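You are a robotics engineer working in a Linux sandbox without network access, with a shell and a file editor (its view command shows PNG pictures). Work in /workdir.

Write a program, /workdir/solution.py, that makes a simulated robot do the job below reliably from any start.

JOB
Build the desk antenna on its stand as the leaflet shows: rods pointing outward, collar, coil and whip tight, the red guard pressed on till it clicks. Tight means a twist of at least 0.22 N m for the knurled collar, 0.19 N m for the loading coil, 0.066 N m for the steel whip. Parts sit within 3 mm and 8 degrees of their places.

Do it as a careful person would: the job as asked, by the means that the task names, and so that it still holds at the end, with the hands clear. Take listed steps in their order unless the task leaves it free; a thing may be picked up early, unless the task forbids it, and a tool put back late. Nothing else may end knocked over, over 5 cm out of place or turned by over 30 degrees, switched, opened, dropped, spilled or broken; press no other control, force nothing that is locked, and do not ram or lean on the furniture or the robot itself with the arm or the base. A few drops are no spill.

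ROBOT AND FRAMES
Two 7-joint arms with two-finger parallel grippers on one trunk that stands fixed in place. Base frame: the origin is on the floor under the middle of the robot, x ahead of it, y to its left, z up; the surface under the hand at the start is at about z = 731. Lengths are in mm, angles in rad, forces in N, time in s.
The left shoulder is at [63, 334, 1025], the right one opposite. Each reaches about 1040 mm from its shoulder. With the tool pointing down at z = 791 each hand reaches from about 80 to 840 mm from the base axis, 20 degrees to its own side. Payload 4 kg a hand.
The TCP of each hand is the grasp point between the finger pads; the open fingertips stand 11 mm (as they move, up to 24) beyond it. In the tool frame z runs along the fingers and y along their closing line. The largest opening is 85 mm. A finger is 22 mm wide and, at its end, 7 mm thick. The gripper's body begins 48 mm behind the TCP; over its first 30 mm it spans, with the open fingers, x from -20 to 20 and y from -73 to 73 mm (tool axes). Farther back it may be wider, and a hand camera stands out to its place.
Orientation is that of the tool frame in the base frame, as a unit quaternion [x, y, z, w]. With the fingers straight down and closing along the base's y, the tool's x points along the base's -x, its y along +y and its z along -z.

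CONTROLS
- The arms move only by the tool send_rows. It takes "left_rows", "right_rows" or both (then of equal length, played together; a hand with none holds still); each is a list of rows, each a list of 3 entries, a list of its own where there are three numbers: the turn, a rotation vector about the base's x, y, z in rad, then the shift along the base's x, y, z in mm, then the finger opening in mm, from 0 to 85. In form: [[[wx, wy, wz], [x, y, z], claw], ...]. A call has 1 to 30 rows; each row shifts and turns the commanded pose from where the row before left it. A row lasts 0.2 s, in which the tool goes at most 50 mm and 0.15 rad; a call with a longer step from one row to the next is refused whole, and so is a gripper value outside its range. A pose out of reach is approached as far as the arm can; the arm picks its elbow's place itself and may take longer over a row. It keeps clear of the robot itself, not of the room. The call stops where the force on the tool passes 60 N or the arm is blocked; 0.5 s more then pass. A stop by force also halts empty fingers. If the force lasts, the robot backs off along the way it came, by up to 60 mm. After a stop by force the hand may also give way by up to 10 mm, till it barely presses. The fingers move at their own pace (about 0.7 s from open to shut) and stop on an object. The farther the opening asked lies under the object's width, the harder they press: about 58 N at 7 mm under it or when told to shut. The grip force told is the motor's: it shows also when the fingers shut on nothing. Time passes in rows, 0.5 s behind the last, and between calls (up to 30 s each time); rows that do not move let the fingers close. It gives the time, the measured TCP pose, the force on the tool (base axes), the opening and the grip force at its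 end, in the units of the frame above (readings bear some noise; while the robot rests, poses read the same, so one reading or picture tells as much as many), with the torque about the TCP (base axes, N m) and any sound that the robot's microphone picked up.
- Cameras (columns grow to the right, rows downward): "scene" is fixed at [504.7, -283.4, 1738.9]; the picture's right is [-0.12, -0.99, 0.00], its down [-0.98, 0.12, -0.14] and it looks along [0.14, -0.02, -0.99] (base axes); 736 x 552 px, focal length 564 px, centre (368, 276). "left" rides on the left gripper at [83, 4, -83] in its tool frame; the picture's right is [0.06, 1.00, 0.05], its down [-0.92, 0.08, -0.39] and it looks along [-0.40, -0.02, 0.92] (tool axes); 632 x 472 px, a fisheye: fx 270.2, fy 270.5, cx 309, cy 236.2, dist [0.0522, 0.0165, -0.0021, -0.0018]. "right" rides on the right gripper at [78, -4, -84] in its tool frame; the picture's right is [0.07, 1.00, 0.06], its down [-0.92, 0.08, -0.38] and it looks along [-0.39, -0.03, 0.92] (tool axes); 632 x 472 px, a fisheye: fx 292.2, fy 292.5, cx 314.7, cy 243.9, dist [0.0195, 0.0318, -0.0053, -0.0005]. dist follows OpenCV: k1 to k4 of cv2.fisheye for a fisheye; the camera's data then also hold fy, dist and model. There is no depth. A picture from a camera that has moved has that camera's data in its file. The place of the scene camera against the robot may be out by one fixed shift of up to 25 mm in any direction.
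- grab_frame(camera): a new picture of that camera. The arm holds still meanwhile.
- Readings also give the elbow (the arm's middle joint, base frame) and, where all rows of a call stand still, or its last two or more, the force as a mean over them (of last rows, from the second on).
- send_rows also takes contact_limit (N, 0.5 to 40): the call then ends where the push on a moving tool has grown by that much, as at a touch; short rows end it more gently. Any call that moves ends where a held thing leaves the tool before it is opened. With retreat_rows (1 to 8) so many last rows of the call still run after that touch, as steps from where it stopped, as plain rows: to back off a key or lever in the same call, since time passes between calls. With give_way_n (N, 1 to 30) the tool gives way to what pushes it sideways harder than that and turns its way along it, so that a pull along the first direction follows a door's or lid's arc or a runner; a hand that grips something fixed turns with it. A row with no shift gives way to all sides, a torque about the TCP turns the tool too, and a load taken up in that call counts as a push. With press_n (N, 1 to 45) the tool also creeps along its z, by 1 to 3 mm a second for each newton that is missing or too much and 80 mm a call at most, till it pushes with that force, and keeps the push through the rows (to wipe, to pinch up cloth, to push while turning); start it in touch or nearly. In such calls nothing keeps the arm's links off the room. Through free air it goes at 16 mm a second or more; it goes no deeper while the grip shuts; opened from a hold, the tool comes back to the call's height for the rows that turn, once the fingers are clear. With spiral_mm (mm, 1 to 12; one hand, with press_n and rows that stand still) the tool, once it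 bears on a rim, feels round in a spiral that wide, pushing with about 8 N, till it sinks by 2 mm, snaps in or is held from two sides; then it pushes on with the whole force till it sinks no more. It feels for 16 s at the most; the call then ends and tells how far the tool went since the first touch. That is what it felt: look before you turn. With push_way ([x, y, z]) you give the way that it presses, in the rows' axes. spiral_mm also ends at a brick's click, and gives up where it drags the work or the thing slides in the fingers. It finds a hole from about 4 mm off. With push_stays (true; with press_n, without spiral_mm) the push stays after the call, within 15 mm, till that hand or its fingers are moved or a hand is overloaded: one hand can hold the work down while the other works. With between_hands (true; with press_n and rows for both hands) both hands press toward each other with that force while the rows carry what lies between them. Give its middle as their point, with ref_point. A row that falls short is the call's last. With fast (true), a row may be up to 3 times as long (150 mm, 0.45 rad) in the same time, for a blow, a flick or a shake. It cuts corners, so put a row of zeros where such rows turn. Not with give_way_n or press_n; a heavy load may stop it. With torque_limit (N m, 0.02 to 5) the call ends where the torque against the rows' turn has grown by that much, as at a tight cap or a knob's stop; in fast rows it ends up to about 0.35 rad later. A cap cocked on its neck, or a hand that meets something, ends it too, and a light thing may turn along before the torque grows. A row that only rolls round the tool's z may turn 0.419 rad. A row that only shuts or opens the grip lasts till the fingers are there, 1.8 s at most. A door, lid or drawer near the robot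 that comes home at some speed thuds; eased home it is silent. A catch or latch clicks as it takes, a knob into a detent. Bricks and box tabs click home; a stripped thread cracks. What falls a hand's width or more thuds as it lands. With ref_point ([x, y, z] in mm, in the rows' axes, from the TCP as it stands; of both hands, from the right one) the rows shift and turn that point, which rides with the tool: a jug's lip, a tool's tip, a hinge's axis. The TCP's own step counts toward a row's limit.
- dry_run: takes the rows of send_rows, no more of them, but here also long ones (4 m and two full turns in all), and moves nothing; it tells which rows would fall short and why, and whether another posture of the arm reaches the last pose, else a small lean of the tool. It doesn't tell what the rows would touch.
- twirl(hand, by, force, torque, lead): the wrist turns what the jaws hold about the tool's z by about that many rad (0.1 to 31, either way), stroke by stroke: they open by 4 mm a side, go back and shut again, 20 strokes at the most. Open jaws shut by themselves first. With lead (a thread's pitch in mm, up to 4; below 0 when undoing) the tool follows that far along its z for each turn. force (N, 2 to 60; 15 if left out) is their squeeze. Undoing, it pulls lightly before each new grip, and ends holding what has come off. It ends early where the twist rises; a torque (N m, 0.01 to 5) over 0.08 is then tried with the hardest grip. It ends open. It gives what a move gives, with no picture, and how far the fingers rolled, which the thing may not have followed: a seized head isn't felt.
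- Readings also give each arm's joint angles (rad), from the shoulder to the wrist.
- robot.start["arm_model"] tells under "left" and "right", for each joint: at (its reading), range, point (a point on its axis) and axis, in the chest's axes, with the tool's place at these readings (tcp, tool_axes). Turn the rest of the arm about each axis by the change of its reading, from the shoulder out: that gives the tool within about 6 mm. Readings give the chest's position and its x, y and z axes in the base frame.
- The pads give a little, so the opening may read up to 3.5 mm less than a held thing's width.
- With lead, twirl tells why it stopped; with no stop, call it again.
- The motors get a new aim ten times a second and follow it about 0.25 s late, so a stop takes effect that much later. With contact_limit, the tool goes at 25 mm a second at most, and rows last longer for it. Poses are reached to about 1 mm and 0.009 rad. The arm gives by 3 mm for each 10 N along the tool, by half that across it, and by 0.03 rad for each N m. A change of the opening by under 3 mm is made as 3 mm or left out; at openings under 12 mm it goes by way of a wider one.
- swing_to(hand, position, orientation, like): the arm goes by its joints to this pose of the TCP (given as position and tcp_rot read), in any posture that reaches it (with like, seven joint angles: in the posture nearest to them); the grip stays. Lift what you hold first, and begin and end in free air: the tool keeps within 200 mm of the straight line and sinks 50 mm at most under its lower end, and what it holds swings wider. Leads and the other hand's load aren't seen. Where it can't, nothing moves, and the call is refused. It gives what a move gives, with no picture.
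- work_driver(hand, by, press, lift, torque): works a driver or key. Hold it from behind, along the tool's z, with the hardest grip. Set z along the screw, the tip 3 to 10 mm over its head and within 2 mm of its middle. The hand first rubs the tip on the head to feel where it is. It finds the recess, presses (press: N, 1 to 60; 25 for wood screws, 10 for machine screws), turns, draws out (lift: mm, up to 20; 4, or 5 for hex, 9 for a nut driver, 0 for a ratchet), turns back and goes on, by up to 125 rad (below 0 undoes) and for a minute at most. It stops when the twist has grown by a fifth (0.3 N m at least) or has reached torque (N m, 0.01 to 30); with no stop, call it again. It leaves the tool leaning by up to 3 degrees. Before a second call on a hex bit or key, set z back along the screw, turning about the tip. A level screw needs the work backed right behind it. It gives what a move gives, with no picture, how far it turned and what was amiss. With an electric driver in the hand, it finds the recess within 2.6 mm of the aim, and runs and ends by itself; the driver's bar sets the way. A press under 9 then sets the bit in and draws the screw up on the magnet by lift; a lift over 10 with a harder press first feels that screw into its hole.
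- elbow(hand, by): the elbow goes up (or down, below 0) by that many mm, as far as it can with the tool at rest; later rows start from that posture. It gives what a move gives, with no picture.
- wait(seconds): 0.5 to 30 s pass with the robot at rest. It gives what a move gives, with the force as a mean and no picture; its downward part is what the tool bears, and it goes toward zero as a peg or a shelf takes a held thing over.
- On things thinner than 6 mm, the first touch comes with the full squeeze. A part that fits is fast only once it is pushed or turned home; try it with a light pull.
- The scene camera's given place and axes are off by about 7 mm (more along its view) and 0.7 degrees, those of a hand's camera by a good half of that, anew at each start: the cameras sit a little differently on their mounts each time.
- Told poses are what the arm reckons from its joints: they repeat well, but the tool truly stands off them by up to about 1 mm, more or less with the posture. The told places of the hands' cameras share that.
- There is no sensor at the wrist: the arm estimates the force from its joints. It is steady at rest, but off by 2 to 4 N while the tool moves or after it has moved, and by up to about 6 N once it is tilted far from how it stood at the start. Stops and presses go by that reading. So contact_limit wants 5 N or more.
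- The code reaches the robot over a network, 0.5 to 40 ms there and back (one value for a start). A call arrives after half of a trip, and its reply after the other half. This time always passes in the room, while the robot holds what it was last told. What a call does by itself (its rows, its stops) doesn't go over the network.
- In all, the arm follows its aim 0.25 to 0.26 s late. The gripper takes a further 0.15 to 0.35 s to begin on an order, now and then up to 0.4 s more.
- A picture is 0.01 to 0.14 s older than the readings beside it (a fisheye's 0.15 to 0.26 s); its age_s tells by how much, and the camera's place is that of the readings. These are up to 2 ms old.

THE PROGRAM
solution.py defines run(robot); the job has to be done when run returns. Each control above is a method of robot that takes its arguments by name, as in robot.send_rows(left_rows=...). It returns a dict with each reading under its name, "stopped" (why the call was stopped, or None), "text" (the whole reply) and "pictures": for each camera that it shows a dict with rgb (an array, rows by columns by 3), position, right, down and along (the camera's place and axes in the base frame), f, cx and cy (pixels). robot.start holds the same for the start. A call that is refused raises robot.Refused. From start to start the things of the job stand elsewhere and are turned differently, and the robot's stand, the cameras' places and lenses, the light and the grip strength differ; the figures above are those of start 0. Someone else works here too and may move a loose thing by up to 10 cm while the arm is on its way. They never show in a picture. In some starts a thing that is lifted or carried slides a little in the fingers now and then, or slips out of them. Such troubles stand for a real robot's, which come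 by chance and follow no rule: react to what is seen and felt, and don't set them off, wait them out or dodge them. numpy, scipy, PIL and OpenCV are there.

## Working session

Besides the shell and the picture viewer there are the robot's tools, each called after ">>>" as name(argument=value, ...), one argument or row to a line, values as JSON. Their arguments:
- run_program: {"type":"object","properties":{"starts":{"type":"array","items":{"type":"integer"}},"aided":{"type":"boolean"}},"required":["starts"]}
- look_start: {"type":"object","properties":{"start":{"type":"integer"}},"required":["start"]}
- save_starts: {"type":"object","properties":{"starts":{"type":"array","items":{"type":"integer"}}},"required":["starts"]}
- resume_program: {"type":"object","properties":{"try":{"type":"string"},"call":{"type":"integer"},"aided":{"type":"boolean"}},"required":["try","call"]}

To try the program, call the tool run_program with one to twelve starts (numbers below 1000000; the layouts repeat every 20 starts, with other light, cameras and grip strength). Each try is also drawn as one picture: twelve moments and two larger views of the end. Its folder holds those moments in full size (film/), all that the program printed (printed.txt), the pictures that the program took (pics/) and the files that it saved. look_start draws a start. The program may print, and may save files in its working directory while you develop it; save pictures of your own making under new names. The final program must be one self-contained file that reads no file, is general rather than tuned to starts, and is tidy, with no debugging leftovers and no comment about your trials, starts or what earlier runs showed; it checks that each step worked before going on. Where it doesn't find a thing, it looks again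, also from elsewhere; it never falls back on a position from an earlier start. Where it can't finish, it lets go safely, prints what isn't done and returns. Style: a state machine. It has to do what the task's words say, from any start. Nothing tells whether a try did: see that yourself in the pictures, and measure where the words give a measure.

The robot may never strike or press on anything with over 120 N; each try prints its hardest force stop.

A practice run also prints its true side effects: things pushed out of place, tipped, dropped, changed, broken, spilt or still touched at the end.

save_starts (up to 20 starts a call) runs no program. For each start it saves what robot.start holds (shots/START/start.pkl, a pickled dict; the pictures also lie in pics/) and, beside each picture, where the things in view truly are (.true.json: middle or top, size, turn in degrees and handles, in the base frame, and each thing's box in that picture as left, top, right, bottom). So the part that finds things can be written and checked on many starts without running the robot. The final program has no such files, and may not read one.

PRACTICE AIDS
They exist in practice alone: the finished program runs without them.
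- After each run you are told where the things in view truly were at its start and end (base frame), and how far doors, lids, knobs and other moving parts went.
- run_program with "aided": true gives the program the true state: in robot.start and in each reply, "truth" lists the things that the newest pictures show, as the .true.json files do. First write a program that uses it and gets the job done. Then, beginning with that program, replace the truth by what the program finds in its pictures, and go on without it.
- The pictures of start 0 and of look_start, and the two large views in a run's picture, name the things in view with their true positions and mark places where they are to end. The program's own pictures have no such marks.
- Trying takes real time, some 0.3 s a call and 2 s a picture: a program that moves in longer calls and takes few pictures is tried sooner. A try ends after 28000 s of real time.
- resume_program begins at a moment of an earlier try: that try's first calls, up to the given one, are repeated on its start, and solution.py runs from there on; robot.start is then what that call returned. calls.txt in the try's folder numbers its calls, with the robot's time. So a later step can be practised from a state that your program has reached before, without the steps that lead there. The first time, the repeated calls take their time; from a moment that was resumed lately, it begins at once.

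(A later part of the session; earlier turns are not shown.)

```bash
cd /workdir && cat src/d_sight.py src/e_find.py
```

```text
# ---------------------------------------------------------------- pictures

TABLE_GREY = 160.0                      # pictures are balanced so that the table has this grey
BENCH_X, BENCH_Y = (250, 960), (-1050, 170)


def within_bench(x, y):
    return (x > BENCH_X[0]) & (x < BENCH_X[1]) & (y > BENCH_Y[0]) & (y < BENCH_Y[1])


def fingertip(opening):
    """How far the fingertips stand beyond the TCP."""
    return 24 - 57 * (1 - math.sqrt(1 - ((opening / 2 - 6) / 57) ** 2))


def finger_boxes(opening):
    tip, half = fingertip(opening), opening / 2
    for side in (-1, 1):
        yield Box([-11, side * half, tip - 38], [11, side * (half + 7.5), tip])
        yield Box([-11, side * half, tip - 38], [11, side * (half + 14), tip - 7])
        yield Box([-19, side * half, tip - 52], [19, side * (half + 32), tip - 34])


@dataclass
class Bench:
    """What has to be measured before anything can be placed."""
    mount: Pose = Pose(np.zeros(3))     # the camera's true pose against its told one
    table: float = 735.0
    scale: float = 1.0


def sample(image, pixels):
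    """An image's values between its pixels, for any array of them."""
    count = pixels.size // 2
    grid = np.zeros((count // 256 + 1, 256, 2), np.float32)
    grid.reshape(-1, 2)[:count] = pixels.reshape(-1, 2)
    values = cv2.remap(image, grid, None, cv2.INTER_LINEAR, borderMode=cv2.BORDER_REPLICATE)
    return values.reshape(-1, *image.shape[2:])[:count].reshape(pixels.shape[:-1] + image.shape[2:])


def grain_of(rgb):
    """The direction of a picture's edges as a doubled angle, of length 0 (none) to 1 (sharp)."""
    soft = cv2.GaussianBlur(rgb, (0, 0), 0.6)
    dx, dy = (cv2.Sobel(soft, cv2.CV_32F, i, 1 - i, scale=1 / 8) for i in (1, 0))
    doubled = np.dstack([(dx * dx - dy * dy).sum(2), 2 * (dx * dy).sum(2)])
    power = (dx * dx + dy * dy).sum(2)
    return doubled / (0.5 * power + 0.5 * cv2.dilate(power, np.ones((3, 3))) + 60)[..., None]


class View:
    """A picture of the hand's fisheye camera."""

    def __init__(self, picture, tool, opening, bench):
        self.told = Pose(np.array(picture['position'], float),
                         np.array([picture['right'], picture['down'], picture['along']], float).T)
        self.tool, self.opening, self.bench = tool, opening, bench
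        self.focal = np.array([picture['f'], picture['fy']])
        self.centre = np.array([picture['cx'], picture['cy']])
        self.bend = np.r_[np.array(picture['dist'])[::-1], 1.0]
        self.rgb = np.asarray(picture['rgb'], np.float32)
        self.masked_for = None
        black = np.linalg.norm(np.argwhere(self.rgb[:100].max(-1) < 6)[:, ::-1] - self.centre, axis=1)
        self.lens_radius = int(np.percentile(np.r_[black[black > 290], 340], 2))
        self.rgb *= TABLE_GREY / self.table_colour()

    def table_colour(self):
        pixels = np.argwhere(self.clear[::8, ::8])[:, ::-1] * 8
        x, y, _ = self.on_level(pixels, self.bench.table).T
        colours = self.rgb[pixels[:, 1], pixels[:, 0]]
        inside = within_bench(x, y)
        colours = colours[inside] if inside.sum() > 100 else colours
        brightness = colours.sum(1)
        return np.median(colours[brightness > 0.6 * np.percentile(brightness, 70)], 0) + 1e-3

    def on_level(self, pixels, z):
        rays, origin = self.rays(pixels), self.camera.p
        return origin + rays * (z - origin[2]) / np.minimum(rays[..., 2:], -1e-3)

    @property
    def camera(self):
        return self.told * self.bench.mount

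    def project(self, points):
        camera = self.camera
        v = (points - camera.p) @ camera.R
        r = np.hypot(v[..., 0], v[..., 1]) + 1e-9
        angle = np.minimum(np.arctan2(r, v[..., 2]), 1.6)
        return self.centre + self.focal * v[..., :2] * (angle * np.polyval(self.bend, angle ** 2) / r)[..., None]

    def rays(self, pixels):
        v = (pixels - self.centre) / self.focal
        r = np.linalg.norm(v, axis=-1, keepdims=True) + 1e-9
        table = np.linspace(0, 1.6, 200)
        angle = np.interp(r, table * np.polyval(self.bend, table ** 2), table)
        return np.concatenate([v / r * np.sin(angle), np.cos(angle)], -1) @ self.camera.R.T

    @property
    def clear(self):
        """1 where the room shows, 0 on the fingers and beyond the lens's circle."""
        if self.masked_for is not self.bench.mount:
            self.masked_for = self.bench.mount
            mask = np.zeros(self.rgb.shape[:2], np.uint8)
            cv2.circle(mask, tuple(map(int, self.centre)), self.lens_radius, 1, -1)
            for box in (*finger_boxes(self.opening), Box([-20, -75, -75], [20, 0, -48]), Box([-20, 0, -75], [20, 75, -48])):
                outline = self.project(self.tool(np.vstack([joined(box.creases(6))[0], box.lattice((), 1)])))
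                cv2.fillConvexPoly(mask, cv2.convexHull(outline.astype(np.int32)), 0)
            self.mask = cv2.erode(mask, np.ones((9, 9), np.uint8), borderValue=0)
        return self.mask

    def without(self, things):
        """The same picture with some things blanked out, as they hide what is behind them."""
        mask = self.clear.copy()
        for thing in things:
            for solid in thing.kind.shape.solids:
                outline = self.project(thing.pose(joined(solid.skin(4))[0] * self.bench.scale))
                outline = cv2.convexHull(np.round(outline).astype(np.int32))
                cv2.fillConvexPoly(mask, outline, 0)
                cv2.polylines(mask, [outline], True, 0, 5)
        other = copy.copy(self)
        other.mask = mask
        return other

    def eye(self, thing):
        """The camera's place in the frame of a thing's model."""
        return thing.pose.inverse()(self.camera.p) / self.bench.scale

    def edges(self, thing):
        """A thing's visible edges: points in the room, their pixels, and the normals there."""
        points, along = thing.kind.shape.edges(self.eye(thing))
        points = thing.pose(points * self.bench.scale)
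        pixels = self.project(points)
        tangents = self.project(points + 0.1 * along @ thing.pose.R.T) - pixels
        keep = sample(self.clear, pixels) > 0
        return points[keep], pixels[keep], unit(tangents[keep])[:, ::-1] * [1, -1]

    def contrast(self, pixels, normals, offsets):
        """The strength of the picture's edges across the normals, at offsets along them."""
        spots = pixels[:, None] + normals[:, None] * offsets[:, None]
        across, beside = 0.6 * normals[:, None], normals[:, None, ::-1] * [1, -1]
        ahead = sum(sample(self.rgb, spots + across + k * beside) for k in (-1, 0, 1)) / 3
        behind = sum(sample(self.rgb, spots - across + k * beside) for k in (-1, 0, 1)) / 3
        return np.linalg.norm(ahead - behind, axis=-1)

    def nearest_edges(self, pixels, normals, reach):
        """Offsets along the normals to the picture's edges, and how much each counts."""
        offsets = np.arange(-math.ceil(2 * reach) - 1, math.ceil(2 * reach) + 2) / 2
        strength = self.contrast(pixels, normals, offsets)
        before, here, after = strength[:, :-2], strength[:, 1:-1], strength[:, 2:]
        merit = (here >= before) * (here > after) * here ** 0.7 * np.exp(-(offsets[1:-1] / reach) ** 2)
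        best = np.arange(len(pixels)), merit.argmax(1)
        a, b, c = before[best], here[best], after[best]
        offset = offsets[1:-1][best[1]] + np.clip(0.25 * (c - a) / (2 * b - a - c + 1e-6), -0.5, 0.5)
        return offset, (merit[best] > 0) * b ** 2 / (b ** 2 + 25 ** 2)

    @cached_property
    def grain(self):
        return grain_of(self.rgb)

    @cached_property
    def bare(self):
        """1 where the picture shows the bare table: the wide, smooth, grey area."""
        shade = np.log(cv2.GaussianBlur(self.rgb, (0, 0), 1.0) + 12)
        slope = np.sqrt(sum((cv2.Sobel(shade, cv2.CV_32F, i, 1 - i, scale=1 / 8) ** 2).mean(2) for i in (0, 1)))
        plain = (np.ptp(shade, axis=2) < 0.14) & (self.rgb.max(2) > 0.55 * TABLE_GREY) & (self.clear > 0)
        smooth = cv2.erode((plain & (slope < 0.022)).astype(np.uint8), np.ones((5, 5), np.uint8))
        count, labels = cv2.connectedComponents(smooth, connectivity=4)
        pixels = np.argwhere(smooth[::4, ::4]) * 4
        x, y, _ = self.on_level(pixels[:, ::-1], self.bench.table).T
        areas = 16 * np.bincount(labels[tuple(pixels[within_bench(x, y)].T)], minlength=count)
        return cv2.dilate((areas > 9000)[labels].astype(np.uint8), np.ones((5, 5), np.uint8))

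    def agreement(self, thing, shifts=np.zeros((1, 2))):
        """How well the picture shows the thing, for each shift in pixels; None if it is out of view."""
        shape, eye = thing.kind.shape, self.eye(thing)
        if sample(self.clear, self.project(thing.pose(shape.skin[::9] * self.bench.scale))).mean() < 0.6:
            return None
        _, pixels, normals = self.edges(thing)
        if len(pixels) < 8:
            return None
        doubled = np.stack([normals[:, 0] ** 2 - normals[:, 1] ** 2, 2 * normals[:, 0] * normals[:, 1]], 1)
        score = np.maximum((sample(self.grain, pixels + shifts[:, None]) * doubled).sum(2).mean(1), 0)
        points, colours = shape.faces(eye)
        for colour in set(colours):
            chosen = colours == colour
            seen = sample(self.rgb, self.project(thing.pose(points[chosen] * self.bench.scale)) + shifts[:, None])
            score *= (likeness(colour, seen).mean(1) + 0.02) ** (0.7 * chosen.mean())
        return score


def ramp(value, zero, one):
    return np.clip((value - zero) / (one - zero), 0, 1)


HUES = {'yellow': (78, 25), 'copper': (45, 30), 'wound': (36, 40), 'red': (8, 45), 'blue': (-140, 50)}


def likeness(colour, rgb):
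    """How far balanced pixels are of a named colour, from 0 to 1."""
    red, green, blue = np.moveaxis(np.log(rgb + 12), -1, 0)
    chroma, value = np.hypot(red - green, green - blue), rgb.max(-1) / TABLE_GREY
    if colour in HUES:
        hue, spread = HUES[colour]
        off = wrap(np.arctan2(green - blue, red - green) - hue * DEG) / (spread * DEG)
        return ramp(chroma, 0.15, 0.45) * np.exp(-off ** 4)
    shade = {'black': ramp(value, 0.75, 0.5), 'grey': ramp(value, 0.25, 0.45) * ramp(value, 1.05, 0.8),
             'pale': ramp(value, 0.4, 1.0), 'steel': ramp(abs(value - 1), 0.05, 0.4) * ramp(value, 0.2, 0.5)}
    return ramp(chroma, 0.4, 0.2) * shade[colour]


# ---------------------------------------------------------------- fitting models to pictures

ON_TABLE = np.eye(6)[[0, 1, 5]]     # freedoms as rows of shift and turn
UPRIGHT = np.eye(6)[[0, 1, 2, 5]]
ANYHOW = np.eye(6)
COARSE, FINE = (8, 5, 3, 2, 1.5), (3, 2, 1.5)


def edge_terms(view, thing, reach):
    """Edge points, the pixels that each moves by per mm, the pixels it should move by, and weights."""
    points, pixels, normals = view.edges(thing)
    if len(points) < 8:
        return None
    offsets, weights = view.nearest_edges(pixels, normals, reach)
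    rates = np.stack([((view.project(points + 0.05 * e) - pixels) * normals).sum(1) / 0.05 for e in np.eye(3)], 1)
    return points, rates, offsets, weights


def robust_step(jacobian, offsets, weights, reach, stiffness):
    step = np.zeros(jacobian.shape[1])
    for width in np.geomspace(reach, max(0.2 * reach, 0.45), 5):
        w = weights / (1 + ((offsets - jacobian @ step) / width) ** 2) ** 2
        step = np.linalg.solve((jacobian.T * w) @ jacobian + np.diag(stiffness), (jacobian.T * w) @ offsets)
    return step


def twist_rates(points, rates, about):
    return np.hstack([rates, np.cross(points - about, rates)])


def moved(pose, twist, about):
    return pose.turned(turn(twist[3:]), about).shifted(twist[:3])


def fit(thing, views, freedoms, reaches=COARSE):
    """Moves a thing's pose within its freedoms till its edges lie on those of the pictures."""
    stiffness = 0.1 + 30 * np.linalg.norm(freedoms[:, 3:], axis=1)
    for reach in reaches:
        terms = [t for t in (edge_terms(view, thing, reach) for view in views) if t]
        if terms:
            points, rates, offsets, weights = joined(terms)
            about = points.mean(0)
            step = robust_step(twist_rates(points, rates, about) @ freedoms.T, offsets, weights, reach, stiffness)
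            thing.pose = moved(thing.pose, step @ freedoms, about)
    return thing


def calibrate(bench, things, views, reaches, mount=True):
    """Fits the camera's mounting, the table's height, the kit's size and the things' places together."""
    stiffness = np.r_[[0.2] * 3, [2e4] * 3, 0.1, 1e3, np.tile([0.1, 0.1, 30], len(things))]
    stiffness[:6] += 0 if mount else 1e12
    for reach in reaches:
        blocks = [(np.zeros((1, len(stiffness))), np.zeros(1), np.zeros(1))]
        for view in views:
            camera = view.camera
            for i, thing in enumerate(things):
                terms = edge_terms(view, thing, reach)
                if terms:
                    points, rates, offsets, weights = terms
                    rows = np.zeros((len(points), len(stiffness)))
                    rows[:, :6] = -twist_rates(points, rates, camera.p) @ np.kron(np.eye(2), camera.R)
                    rows[:, 6] = rates[:, 2]
                    rows[:, 7] = (rates * (points - thing.pose.p)).sum(1) / bench.scale
                    rows[:, 7] += rates[:, 2] * (thing.pose.p[2] - bench.table) / bench.scale
                    rows[:, 8 + 3 * i:11 + 3 * i] = twist_rates(points, rates, thing.pose.p) @ ON_TABLE.T
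                    blocks.append((rows, offsets, weights))
        step = robust_step(*joined(blocks), reach, stiffness)
        for thing, own in zip(things, step[8:].reshape(-1, 3)):
            rise = step[6] + step[7] * (thing.pose.p[2] - bench.table) / bench.scale
            thing.pose = moved(thing.pose, own @ ON_TABLE, thing.pose.p).shifted(rise * EZ)
        bench.mount = bench.mount * Pose(step[:3], turn(step[3:6]))
        bench.table += step[6]
        bench.scale += step[7]


# ---------------------------------------------------------------- finding things

def match(thing, views):
    """The pictures' mean agreement with a thing; near pictures count more."""
    scores = [(view.agreement(thing), length(view.camera.p - thing.pose.p) ** -2) for view in views]
    scores = [(score[0], weight) for score, weight in scores if score is not None]
    return sum(s * w for s, w in scores) / sum(w for _, w in scores) if scores else 0.0


def nearest_views(views, point, count):
    showing = [view for view in views if sample(view.clear, view.project(point[None]))[0]]
    return sorted(showing, key=lambda view: length(view.camera.p - point))[:count]


def ring_response(rgb, radius):
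    x, y = np.meshgrid(*[np.arange(-radius - 3, radius + 4, dtype=np.float32)] * 2)
    ring = np.exp(-((np.hypot(x, y) - radius) / 1.2) ** 2) / (x * x + y * y + 1e-3) / (4 * math.pi * radius)
    grain = grain_of(rgb)
    return cv2.filter2D(grain[..., 0], -1, ring * (x * x - y * y)) + cv2.filter2D(grain[..., 1], -1, ring * 2 * x * y)


def blobs(kind, view, allowed, count):
    """Pixels where a blob of a kind's colour and size shows over an allowed place."""
    bench = view.bench
    cell = kind.size * bench.scale / 7
    x, y = np.meshgrid(*(np.arange(low - 100, high + 100, cell, np.float32) for low, high in (BENCH_X, BENCH_Y)))
    points = np.dstack([x, y, np.full(x.shape, bench.table + kind.height * bench.scale)])
    steep = unit(view.camera.p - points)[..., 2] > 0.6
    if not steep.any():
        return np.zeros((0, 2))
    window = np.ix_(steep.any(1), steep.any(0))
    points = points[window]
    pixels = view.project(points)
    rgb, clear = sample(view.rgb, pixels), (sample(view.clear, pixels) * steep[window]).astype(np.float32)
    colour = likeness(kind.colour, rgb).astype(np.float32) * clear
    inner, outer = (cv2.GaussianBlur(colour, (0, 0), sigma) / (cv2.GaussianBlur(clear, (0, 0), sigma) + 1e-3)
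                    for sigma in (4, 8))
    response = inner - outer if kind.colour in HUES else ring_response(rgb, 7) * inner
    peaks = (response == cv2.dilate(response, np.ones((9, 9)))) & (response > 0.04) & (clear > 0)
    peaks[peaks] = allowed(points[peaks])
    return pixels[peaks][np.argsort(-response[peaks])[:count]]


def resting(kind, up, yaw, bench):
    """The pose of a thing that lies at the base frame's axis with its side 'up' on top."""
    R = turn(yaw * EZ) @ (turn(math.pi * EY) if up[2] < -0.9 else turn_onto(up, EZ))
    return Pose((bench.table - bench.scale * (kind.shape.hull @ R[2]).min()) * EZ, R)


def yaws(kind, up):
    if abs(up[2]) > 0.9 and kind.folds == 0:
        return [0.0]
    reach = np.linalg.norm(np.cross(kind.shape.hull - kind.height * EZ, up), axis=1).max()
    period = 2 * math.pi / (kind.folds if abs(up[2]) > 0.9 else 1)
    return np.linspace(0, period, 2 * math.ceil(period / min(0.3, 5 / reach) / 2), endpoint=False)


def guesses(kind, view, pixel, ups, height=0.0, count=2):
    """The resting poses that explain a blob best, on the table or higher up with their middle at a height."""
    bench, scored = view.bench, []
    spread = (5 + 0.2 * kind.size) * view.focal[0] / length(view.on_level(pixel, bench.table) - view.camera.p)
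    shifts = np.dstack(np.meshgrid(*[np.linspace(-spread, spread, 11)] * 2)).reshape(-1, 2)
    for up in ups:
        for yaw in yaws(kind, up):
            pose = resting(kind, up, yaw, bench)
            middle = pose(kind.height * bench.scale * EZ)
            z = max(middle[2], height)
            scores = view.agreement(Thing(kind, pose.shifted(view.on_level(pixel, z) - middle)), shifts)
            if scores is not None:
                place = view.on_level(pixel + shifts[scores.argmax()], z)
                scored.append((scores.max(), Thing(kind, pose.shifted(place - middle))))
    return sorted(scored, key=lambda pair: -pair[0])[:count]


def middle_of(thing, bench):
    return thing.pose(thing.kind.height * bench.scale * EZ)


def detect(kind, views, ups, allowed, count=5):
    """Things of a kind that rest on the table, with their matches, the best first."""
    bench, found = views[0].bench, []
    seeds = [(view, pixel, view.on_level(pixel, bench.table + kind.height * bench.scale))
             for view in views for pixel in blobs(kind, view, allowed, count)]
    tried = []
    for view, pixel, place in sorted(seeds, key=lambda seed: length(seed[2] - seed[0].camera.p)):
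        if sum(length(place - other) < 4 + kind.size / 2 for other in tried) >= 2:
            continue
        near = nearest_views(views, place, 4)
        for score, thing in guesses(kind, view, pixel, ups):
            tried.append(place)
            if score > 0.15:
                fit(thing, near, ON_TABLE, (4, 2.5, 1.5))
                found.append((match(thing, near) * (1 if len(near) > 1 else 0.7), thing))
    return distinct(found, bench)


def reversed_copy(thing, bench):
    """A lying thing turned end for end about the middle of its body."""
    return Thing(thing.kind, thing.pose.turned(turn(math.pi * thing.pose.R[:, 0]), middle_of(thing, bench)))


def outline_match(thing, views):
    """How well the red in the pictures fills the outline of a convex thing."""
    scores = []
    for view in views:
        outline = view.project(thing.pose(thing.kind.shape.hull * view.bench.scale))
        corner = outline.min(0) - 5
        columns, rows = (4 * (outline.max(0) + 5 - corner)).astype(int)
        inside = cv2.fillConvexPoly(np.zeros((rows, columns), np.uint8),
                                    cv2.convexHull(np.round(4 * (outline - corner)).astype(np.int32)), 1)
        rgb = sample(view.rgb, corner + np.dstack(np.meshgrid(np.arange(columns), np.arange(rows))) / 4)
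        redness = (rgb[..., 0] - rgb[..., 1]) / (rgb[..., 0] + 20)
        scores.append(np.corrcoef(inside.ravel(), redness.ravel())[0, 1])
    return float(np.mean(scores))


def orient(thing, views, freedoms):
    """Fits a round part both ways round, and keeps the way that the pictures show."""
    both = [fit(one, views, freedoms) for one in (reversed_copy(thing, views[0].bench), thing)]
    judge = outline_match if thing.kind is GUARD and abs(thing.pose.R[2, 2]) < 0.7 else match
    thing.pose = max(both, key=lambda one: judge(one, views)).pose


def rests(kind):
    """The sides of a thing that may be on top."""
    return {FULL_HOLDER: [EZ], WHIP: [EZ, EX], COIL: [EZ, EX], ROD: [EZ, EY, -EY, -EZ, EX]}.get(kind, [EZ, EX, -EZ])


def detect_anywhere(kind, views):
    """Things of a kind in any pose, from blobs of the first picture that the others show too."""
    view, bench, found = views[0], views[0].bench, []
    pixels = [blobs(kind, one, lambda points: points[:, 0] > 0, 6) for one in views]
    for pixel in pixels[0]:
        points = np.array([view.on_level(pixel, bench.table + height) for height in range(3, 220, 3)])
        misses = [np.linalg.norm(other.project(points)[:, None] - theirs, axis=2).min(1)
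                  for other, theirs in zip(views[1:], pixels[1:]) if len(theirs)]
        support = sum(np.exp(-(miss / (3 + 0.3 * kind.size)) ** 2) for miss in misses) - (points[:, 2] - bench.table) / 700
        if support.max() < 0.3:
            continue
        point = points[support.argmax()]
        for score, thing in guesses(kind, view, pixel, rests(kind), point[2], 3):
            if score > 0.12:
                found.append((match(fit(thing, views, ANYHOW, (5, 3, 2)), views), thing))
    return distinct(found, bench)


def settle_pose(thing, views):
    """Finds a part's pose in close pictures, and returns the match."""
    bench, kind = views[0].bench, thing.kind
    middle = middle_of(thing, bench)
    options = [Thing(kind, thing.pose)]
    options += [one for view in views for _, one in guesses(kind, view, view.project(middle), rests(kind), middle[2])]
    best = max((fit(one, views, ANYHOW, (10, 7, *COARSE[1:])) for one in options), key=lambda one: match(one, views))
    if kind not in (ROD, WHIP):
        orient(best, views, ANYHOW)
    if kind.folds == 0 and abs(best.pose.R[2, 2]) < 0.99:
        best.pose = best.pose * Pose(np.zeros(3), turn(bearing(best.pose.R[2]) * EZ))
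    up = max([EX, EY, EZ, -EX, -EY, -EZ], key=lambda side: side @ best.pose.R[2])
    if angle_between(up, best.pose.R[2]) < 8 * DEG:
        flat = Thing(kind, best.pose.turned(turn_onto(best.pose.R @ up, EZ), middle_of(best, bench)))
        above = flat.pose(kind.shape.hull * bench.scale)[:, 2].min() - bench.table
        flat.pose = flat.pose.shifted(-above * (above < 3) * EZ)
        fit(flat, views, ON_TABLE if above < 3 else UPRIGHT, FINE)
        best = flat if match(flat, views) > 0.88 * match(best, views) else best
    thing.pose = best.pose
    return match(thing, views)


def find_stand(views):
    """The stand, with a first measure of the table's height and the kit's size; None if it is not there."""
    bench, best = views[0].bench, (0.8 * SEEN, None, Bench())
    seeds = [(length(view.on_level(pixel, bench.table) - view.camera.p), view.on_level(pixel, bench.table + STAND.height))
             for view in views for pixel in blobs(STAND, view, lambda points: within_bench(points[:, 0], points[:, 1]), 2)]
    places = distinct([(-far, Thing(STAND, Pose(place - STAND.height * EZ))) for far, place in seeds], bench)
    for _, stand in places:
        vars(bench).update(vars(Bench()))
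        near = nearest_views(views, stand.pose.p, 5)
        if len(near) > 1:
            calibrate(bench, [stand], near, (14, 10, 7, 4, 3), mount=False)
            if 0.85 < bench.scale < 1.15 and match(stand, near) > best[0]:
                best = match(stand, near), stand, copy.copy(bench)
    vars(bench).update(vars(best[2]))
    return best[1]


def square_up(stand, views):
    """Finds how the square on the post is turned."""
    near = nearest_views(views, stand.pose(84 * EZ), 8)
    options = [Thing(STAND, Pose(stand.pose.p, turn(yaw * DEG * EZ))) for yaw in range(0, 90, 6)]
    stand.pose = fit(max(options, key=lambda one: match(one, near)), near, ON_TABLE, (2, 1.5, 1.5)).pose


def distinct(found, bench):
    kept = []
    for score, thing in sorted(found, key=lambda pair: -pair[0]):
        if all(length(middle_of(thing, bench) - middle_of(other, bench)) > thing.kind.size for _, other in kept):
            kept.append((score, thing))
    return kept
```

```bash
cd /workdir && wc -l runs/013_start*/log.txt && grep -v '^  #' runs/013_start2/log.txt | cut -c1-220 | head -220
```

```text
  774 runs/013_start2/log.txt
  246 runs/013_start3/log.txt
  250 runs/013_start9/log.txt
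 1270 total
> survey sleeve call 0 cpu 0 wall 0
= survey (np.float64(727.8), np.float64(0.94), 'stan[-2.1  2.3 -2.3] y178 t0')
> calibrate sleeve call 23 cpu 2 wall 23
   match calibrate stand 0.55
= calibrate (array([ 1. ,  0.2, -3.2]), np.float64(731.0), np.float64(0.939), 'stan[-0.3  0.6  0.8] y178 t0')
> find sleeve call 44 cpu 3 wall 43
= find [ 1.3 -0.3 -2.9] 730.8 0.935 yaw -2.3 stan[ 496 -318]0.56 hub[ 781 -211]0.38 slee[ 466 -522]0.71 coll[ 553 -122]0.67 rod[ 645 -492]0.52 rod[ 775 -307]0.48 rod[ 620 -625]0.38 rod[ 740 -530]0.32 coil[ 467 -207]0.52 
> choose sleeve call 44 cpu 32 wall 83
= choose sleeve [ 466.2 -522.5  730.8] mount=True cost 1.9 lean 30>30 open+16
> pick sleeve call 44 cpu 33 wall 84
   match pick sleeve 0.76
= in_hand seen-held [-0.1 -0.  -0.1] slee[0.3 0.6 0.1] y121 t0
> carry sleeve call 52 cpu 33 wall 105
= in_hand seen-held [-0.5  0.  -0.3] slee[-0.7 -0.3  0.6] y-47 t0
= locate_stand True [ 496.8 -318.8  730.8] stan[-0.2  0.2  0.3] y178 t0 
> insert sleeve call 63 cpu 33 wall 118
= lower above -0.1 [ 497.1 -318.9  751.3]
> release sleeve call 65 cpu 33 wall 128
   match release sleeve 0.51
sleeve: in place
= release stan[-0.2  0.2  0.3] y178 t0 slee[-0.2  0.2  0.7] y-47 t0
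> choose hub call 68 cpu 33 wall 132
= choose hub [ 781.6 -211.8  730.8] mount=True cost 1.5 lean 25>25 open+16
> pick hub call 68 cpu 33 wall 132
   match pick hub 0.55
= in_hand seen-held [-0.2 -0.  -0.2] hub[-0.4 -0.2  0.2] y-100 t0
> carry hub call 77 cpu 33 wall 141
= in_hand seen-held [ 0.2 -0.   0.2] hub[-0.6  0.1  0.6] y-3 t0
= locate_stand True [ 496.8 -318.2  730.8] stan[-0.2  0.8  0.3] y178 t0 
> insert hub call 87 cpu 34 wall 150
= lower above 0.9 [ 496.9 -318.6  802.8]
> release hub call 89 cpu 34 wall 158
   match release hub 0.38
hub: in place
= release stan[-0.2  0.8  0.3] y178 t0 hub[ 0.1 -0.1  0.3] y-3 t0
> choose rod call 92 cpu 34 wall 161
= choose rod [ 620.4 -625.8  730.8] mount=True cost 4.4 lean 10>10 open+16
> pick rod call 92 cpu 35 wall 162
   match pick rod 0.54
rod, pick: the fingers shut to 0 mm instead of 13
> recover rod call 98 cpu 35 wall 168
> search rod call 100 cpu 35 wall 169
= examine True
= search [ 589.7 -579.7  730.8] up [-0. -0. 10.] rod[-0.1  0.   1. ] y52 t0
> choose rod call 116 cpu 44 wall 195
= choose rod [ 775.3 -307.7  730.8] mount=True cost 4.4 lean 10>10 open+16
> pick rod call 116 cpu 45 wall 196
   match pick rod 0.38
= in_hand seen-held [-0.2  0.  -0.1] rod[-0.3  0.6  1. ] y-139 t0
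> carry rod call 123 cpu 45 wall 209
= in_hand seen-held [0.1 0.  0.1] rod[-0.4  0.7  1.3] y178 t0
= locate_stand True [ 496.4 -318.1  730.8] stan[-0.6  0.9  0.3] y178 t0 hub [ 496.4 -317.9  801.9] 177.5 hub[-0.6  0.1  0.3] y-3 t0
> insert rod call 130 cpu 46 wall 217
= lower above 0.7 [ 476.9 -317.   806.4]
> release rod call 131 cpu 46 wall 222
   match release rod 0.38
rod: in place
= release stan[-0.6  0.9  0.3] y178 t0 rod[-0.3 -0.1 -0.2] y178 t0
> choose rod call 134 cpu 46 wall 225
= choose rod [ 589.7 -579.7  730.8] mount=True cost 4.4 lean 10>10 open+16
> pick rod call 134 cpu 46 wall 225
   match pick rod 0.53
= in_hand seen-held [-0.1  0.  -0.1] rod[ 0.4 -0.   1. ] y52 t1
> carry rod call 148 cpu 47 wall 237
= in_hand seen-held [0. 0. 0.] rod[ 0.1 -0.6  0.6] y-3 t1
= locate_stand True [ 496.4 -317.9  730.8] stan[-0.6  1.1  0.3] y178 t0 hub [ 496.4 -317.5  801.9] 177.6 hub[-0.6  0.5  0.3] y-2 t0
> insert rod call 156 cpu 47 wall 245
= lower above 0.5 [ 517.4 -318.4  806.1]
> release rod call 157 cpu 47 wall 249
   match release rod 0.44
rod: in place
= release stan[-0.6  1.1  0.3] y178 t0 rod[-0.9 -0.1 -0.2] y-2 t0
> choose rod call 160 cpu 47 wall 253
= choose rod [ 645.8 -492.7  730.8] mount=True cost 4.4 lean 10>10 open+16
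> pick rod call 160 cpu 47 wall 253
   match pick rod 0.42
= in_hand seen-held [-0. -0. -0.] rod[ 0.1 -0.3  1. ] y-171 t0
> carry rod call 167 cpu 47 wall 260
= in_hand seen-held [ 1.5 -0.   0.9] rod[-0.2 -0.1  1. ] y-93 t0
= locate_stand True [ 496.5 -318.3  730.8] stan[-0.5  0.7  0.3] y178 t0 hub [ 496.7 -318.5  801.9] 179.2 hub[-0.3 -0.5  0.3] y-1 t0
> insert rod call 172 cpu 48 wall 266
= lower above 0.8 [ 496.7 -338.8  806.4]
> release rod call 173 cpu 48 wall 270
   match release rod 0.25
rod: in place
= release stan[-0.5  0.7  0.3] y178 t0 rod[-0.1 -0.3 -0.2] y-91 t0
> choose rod call 176 cpu 48 wall 273
= choose rod [ 740.6 -530.8  730.8] mount=True cost 9.9 lean 20>20 open+16
> pick rod call 176 cpu 48 wall 273
   match pick rod 0.53
= in_hand seen-held [-0.4  0.  -0.2] rod[0.2 0.4 1. ] y-87 t0
> carry rod call 183 cpu 48 wall 280
= in_hand seen-held [-0.4 -0.  -0.2] rod[-0.2 -0.2  0.7] y89 t0
= locate_stand True [ 496.4 -318.6  730.8] stan[-0.6  0.4  0.3] y178 t0 hub [ 496.7 -317.2  801.9] 179.2 hub[-0.3  0.8  0.3] y-1 t0
> insert rod call 194 cpu 48 wall 293
= lower above 0.5 [ 497.1 -297.7  806.1]
> release rod call 195 cpu 48 wall 299
   match release rod 0.15
rod: in place
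= release stan[-0.6  0.4  0.3] y178 t0 rod[-0.4  0.6 -0.2] y89 t0
> choose disc call 198 cpu 48 wall 301
= choose disc [448.4 -93.1 730.8] mount=True cost 1.0 lean 0>0 open+16
> pick disc call 198 cpu 49 wall 302
   match pick disc 0.36
= in_hand seen-held [-0.2  0.  -0.1] disc[ 0.3 -0.3  0.4] y-161 t0
> carry disc call 209 cpu 49 wall 314
= in_hand seen-held [-0.6 -0.  -0.4] disc[ 0.1 -0.3  0.3] y61 t0
= locate_stand True [ 496.8 -318.5  730.8] stan[-0.2  0.5  0.3] y178 t0 
> insert disc call 217 cpu 50 wall 324
= lower above 0.5 [ 497.  -318.5  830.4]
> release disc call 219 cpu 50 wall 332
   match release disc 0.56
disc: in place
= release stan[-0.2  0.5  0.3] y178 t0 disc[-0.2 -0.5 -0.5] y61 t0
> choose collar call 222 cpu 50 wall 336
= choose collar [ 553.6 -122.   730.8] mount=True cost 0.5 lean 0>0 open+16
> pick collar call 222 cpu 50 wall 336
   match pick collar 0.57
= in_hand seen-held [ 0.2 -0.   0.1] coll[-0.7 -0.6  0.4] y-38 t0
> carry collar call 230 cpu 50 wall 345
= stroke [ 120. -110.]
= in_hand seen-held [ 0.4 -0.   0.3] coll[-0.1 -0.5  1.1] y20 t0
= locate_stand True [ 496.6 -318.   730.8] stan[-0.4  1.   0.3] y178 t0 
> insert collar call 240 cpu 51 wall 355
= lower above 10.3 [ 496.9 -318.8  853.3]
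> screw collar call 241 cpu 51 wall 361
= stroke [ 120. -110.]
= twist_on_opening -0.039 spin -82
= twist_on_opening -0.001 spin -82
= twist_on_opening 0.010 spin -82
= twist_on_opening 0.135 spin -83
= twist_on_opening 0.127 spin -82
= twist_on_opening 0.069 spin -82
= twist_on_opening 0.061 spin -82
= twist_on_opening -0.022 spin -82
= twist_on_opening -0.020 spin -83
= twist_on_opening -0.080 spin -82
= twist_on_opening -0.050 spin -1
= twist_on_opening 0.010 spin 145
= twist_on_opening 0.114 spin 142
= twist_on_opening -0.000 spin 144
= twist_on_opening -0.000 spin 79
= twist_on_opening 0.220 spin -82
= twist_on_opening 0.173 spin 55
= twist_on_opening 0.400 spin 49
> release collar call 354 cpu 51 wall 679
   match release collar 0.42
collar: in place
= release stan[-0.4 -0.   0.3] y178 t0 coll[-0.4 -0.  -0.4] y94 t0
> choose insulator call 357 cpu 51 wall 681
= choose insulator [775.9 -30.3 730.8] mount=True cost 7.8 lean 30>30 open+16
> pick insulator call 357 cpu 52 wall 682
   match pick insulator 0.72
= in_hand seen-held [ 0. -0.  0.] insu[-0.4 -0.2  0.2] y-16 t0
> carry insulator call 368 cpu 52 wall 692
= in_hand seen-held [-0.1 -0.  -0.1] insu[-0.6 -0.3  0.4] y-19 t0
= locate_stand True [ 496.3 -318.   730.8] stan[-0.7 -0.   0.3] y178 t0 
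> insert insulator call 372 cpu 53 wall 698
= lower above 0.9 [ 496.9 -318.2  857. ]
> release insulator call 373 cpu 53 wall 703
   match release insulator 0.65
insulator: in place
= release stan[-0.7 -0.   0.3] y178 t0 coll[-0.7 -0.  -0.4] y94 t0 insu[-0.7 -0.  -0.5] y-19 t0
> choose coil call 376 cpu 53 wall 707
   match tell_ends coil 0.38
= choose coil [ 491.5 -177.3  743.2] mount=False cost 16.5 lean 33>33 open+16
> pick coil call 379 cpu 54 wall 711
   match pick coil 0.43
coil, pick: the hand met something on its way down
> recover coil call 387 cpu 54 wall 731
> search coil call 389 cpu 54 wall 732
= examine True
= search [ 467.2 -207.5  743. ] up [10. -0. -0.] coil[-0.6 -0.2  1. ] y50 t90
> choose coil call 405 cpu 57 wall 754
= choose coil [ 467.2 -207.5  743. ] mount=False cost 9.5 lean 45>45 open+16
> pick coil call 405 cpu 57 wall 755
   match pick coil 0.54
= in_hand seen-held [-0.1  0.  -0.1] coil[-0.2 -0.3  1. ] y107 t90
> set_down coil call 412 cpu 57 wall 763
= lower above -0.8 [507.6 -72.2 730. ]
> choose coil call 418 cpu 57 wall 773
= choose coil [507.6 -72.2 730.8] mount=True cost 0.1 lean 0>0 open+16
> pick coil call 418 cpu 57 wall 773
   match pick coil 0.46
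= in_hand seen-held [-1.1 -0.  -0.8] coil[0.3 0.3 0.7] y-60 t0
> carry coil call 427 cpu 58 wall 782
= stroke [  60. -170.]
= in_hand seen-held [-1.1  0.  -0.8] coil[-1.5  0.8  1. ] y58 t0
= locate_stand True [ 496.  -316.   730.8] stan[0.  0.  0.3] y-172 t0 
> insert coil call 435 cpu 58 wall 792
= lower above 5.3 [ 495.3 -315.4  878.2]
> screw coil call 436 cpu 58 wall 796
= stroke [  60. -170.]
= twist_on_opening -0.080 spin -82
= twist_on_opening -0.010 spin -82
= twist_on_opening -0.080 spin -82
= twist_on_opening -0.160 spin -83
= twist_on_opening -0.010 spin -82
= twist_on_opening 0.010 spin -82
= twist_on_opening 0.061 spin -82
= twist_on_opening -0.180 spin 107
= twist_on_opening -0.160 spin 139
= twist_on_opening 0.161 spin -83
= twist_on_opening 0.427 spin 115
> release coil call 506 cpu 59 wall 1079
   match release coil 0.51
coil: in place
= release stan[0.  0.  0.3] y-172 t0 coll[ 0.   0.  -0.4] y104 t0 coil[ 0.   0.  -0.2] y-167 t0
> choose whip call 509 cpu 59 wall 1081
= choose whip [ 811.5 -542.   736.4] mount=True cost 0.8 lean 20>20 open+16
> pick whip call 509 cpu 59 wall 1082
   match pick whip 0.56
= in_hand seen-held [ 0. -0. -0.] whip[-0.4 -0.3  0.4] y62 t0
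> carry whip call 523 cpu 59 wall 1096
= stroke [160. -70.]
= in_hand seen-held [-0.  0.  0.] whip[-0.4  0.5  0.6] y-140 t0
= locate_stand True [ 496.3 -316.   730.8] stan[ 0.3 -0.   0.3] y-172 t0 
> insert whip call 529 cpu 60 wall 1107
= lower above 4.4 [ 496.1 -316.2  918.4]
> screw whip call 530 cpu 60 wall 1113
```

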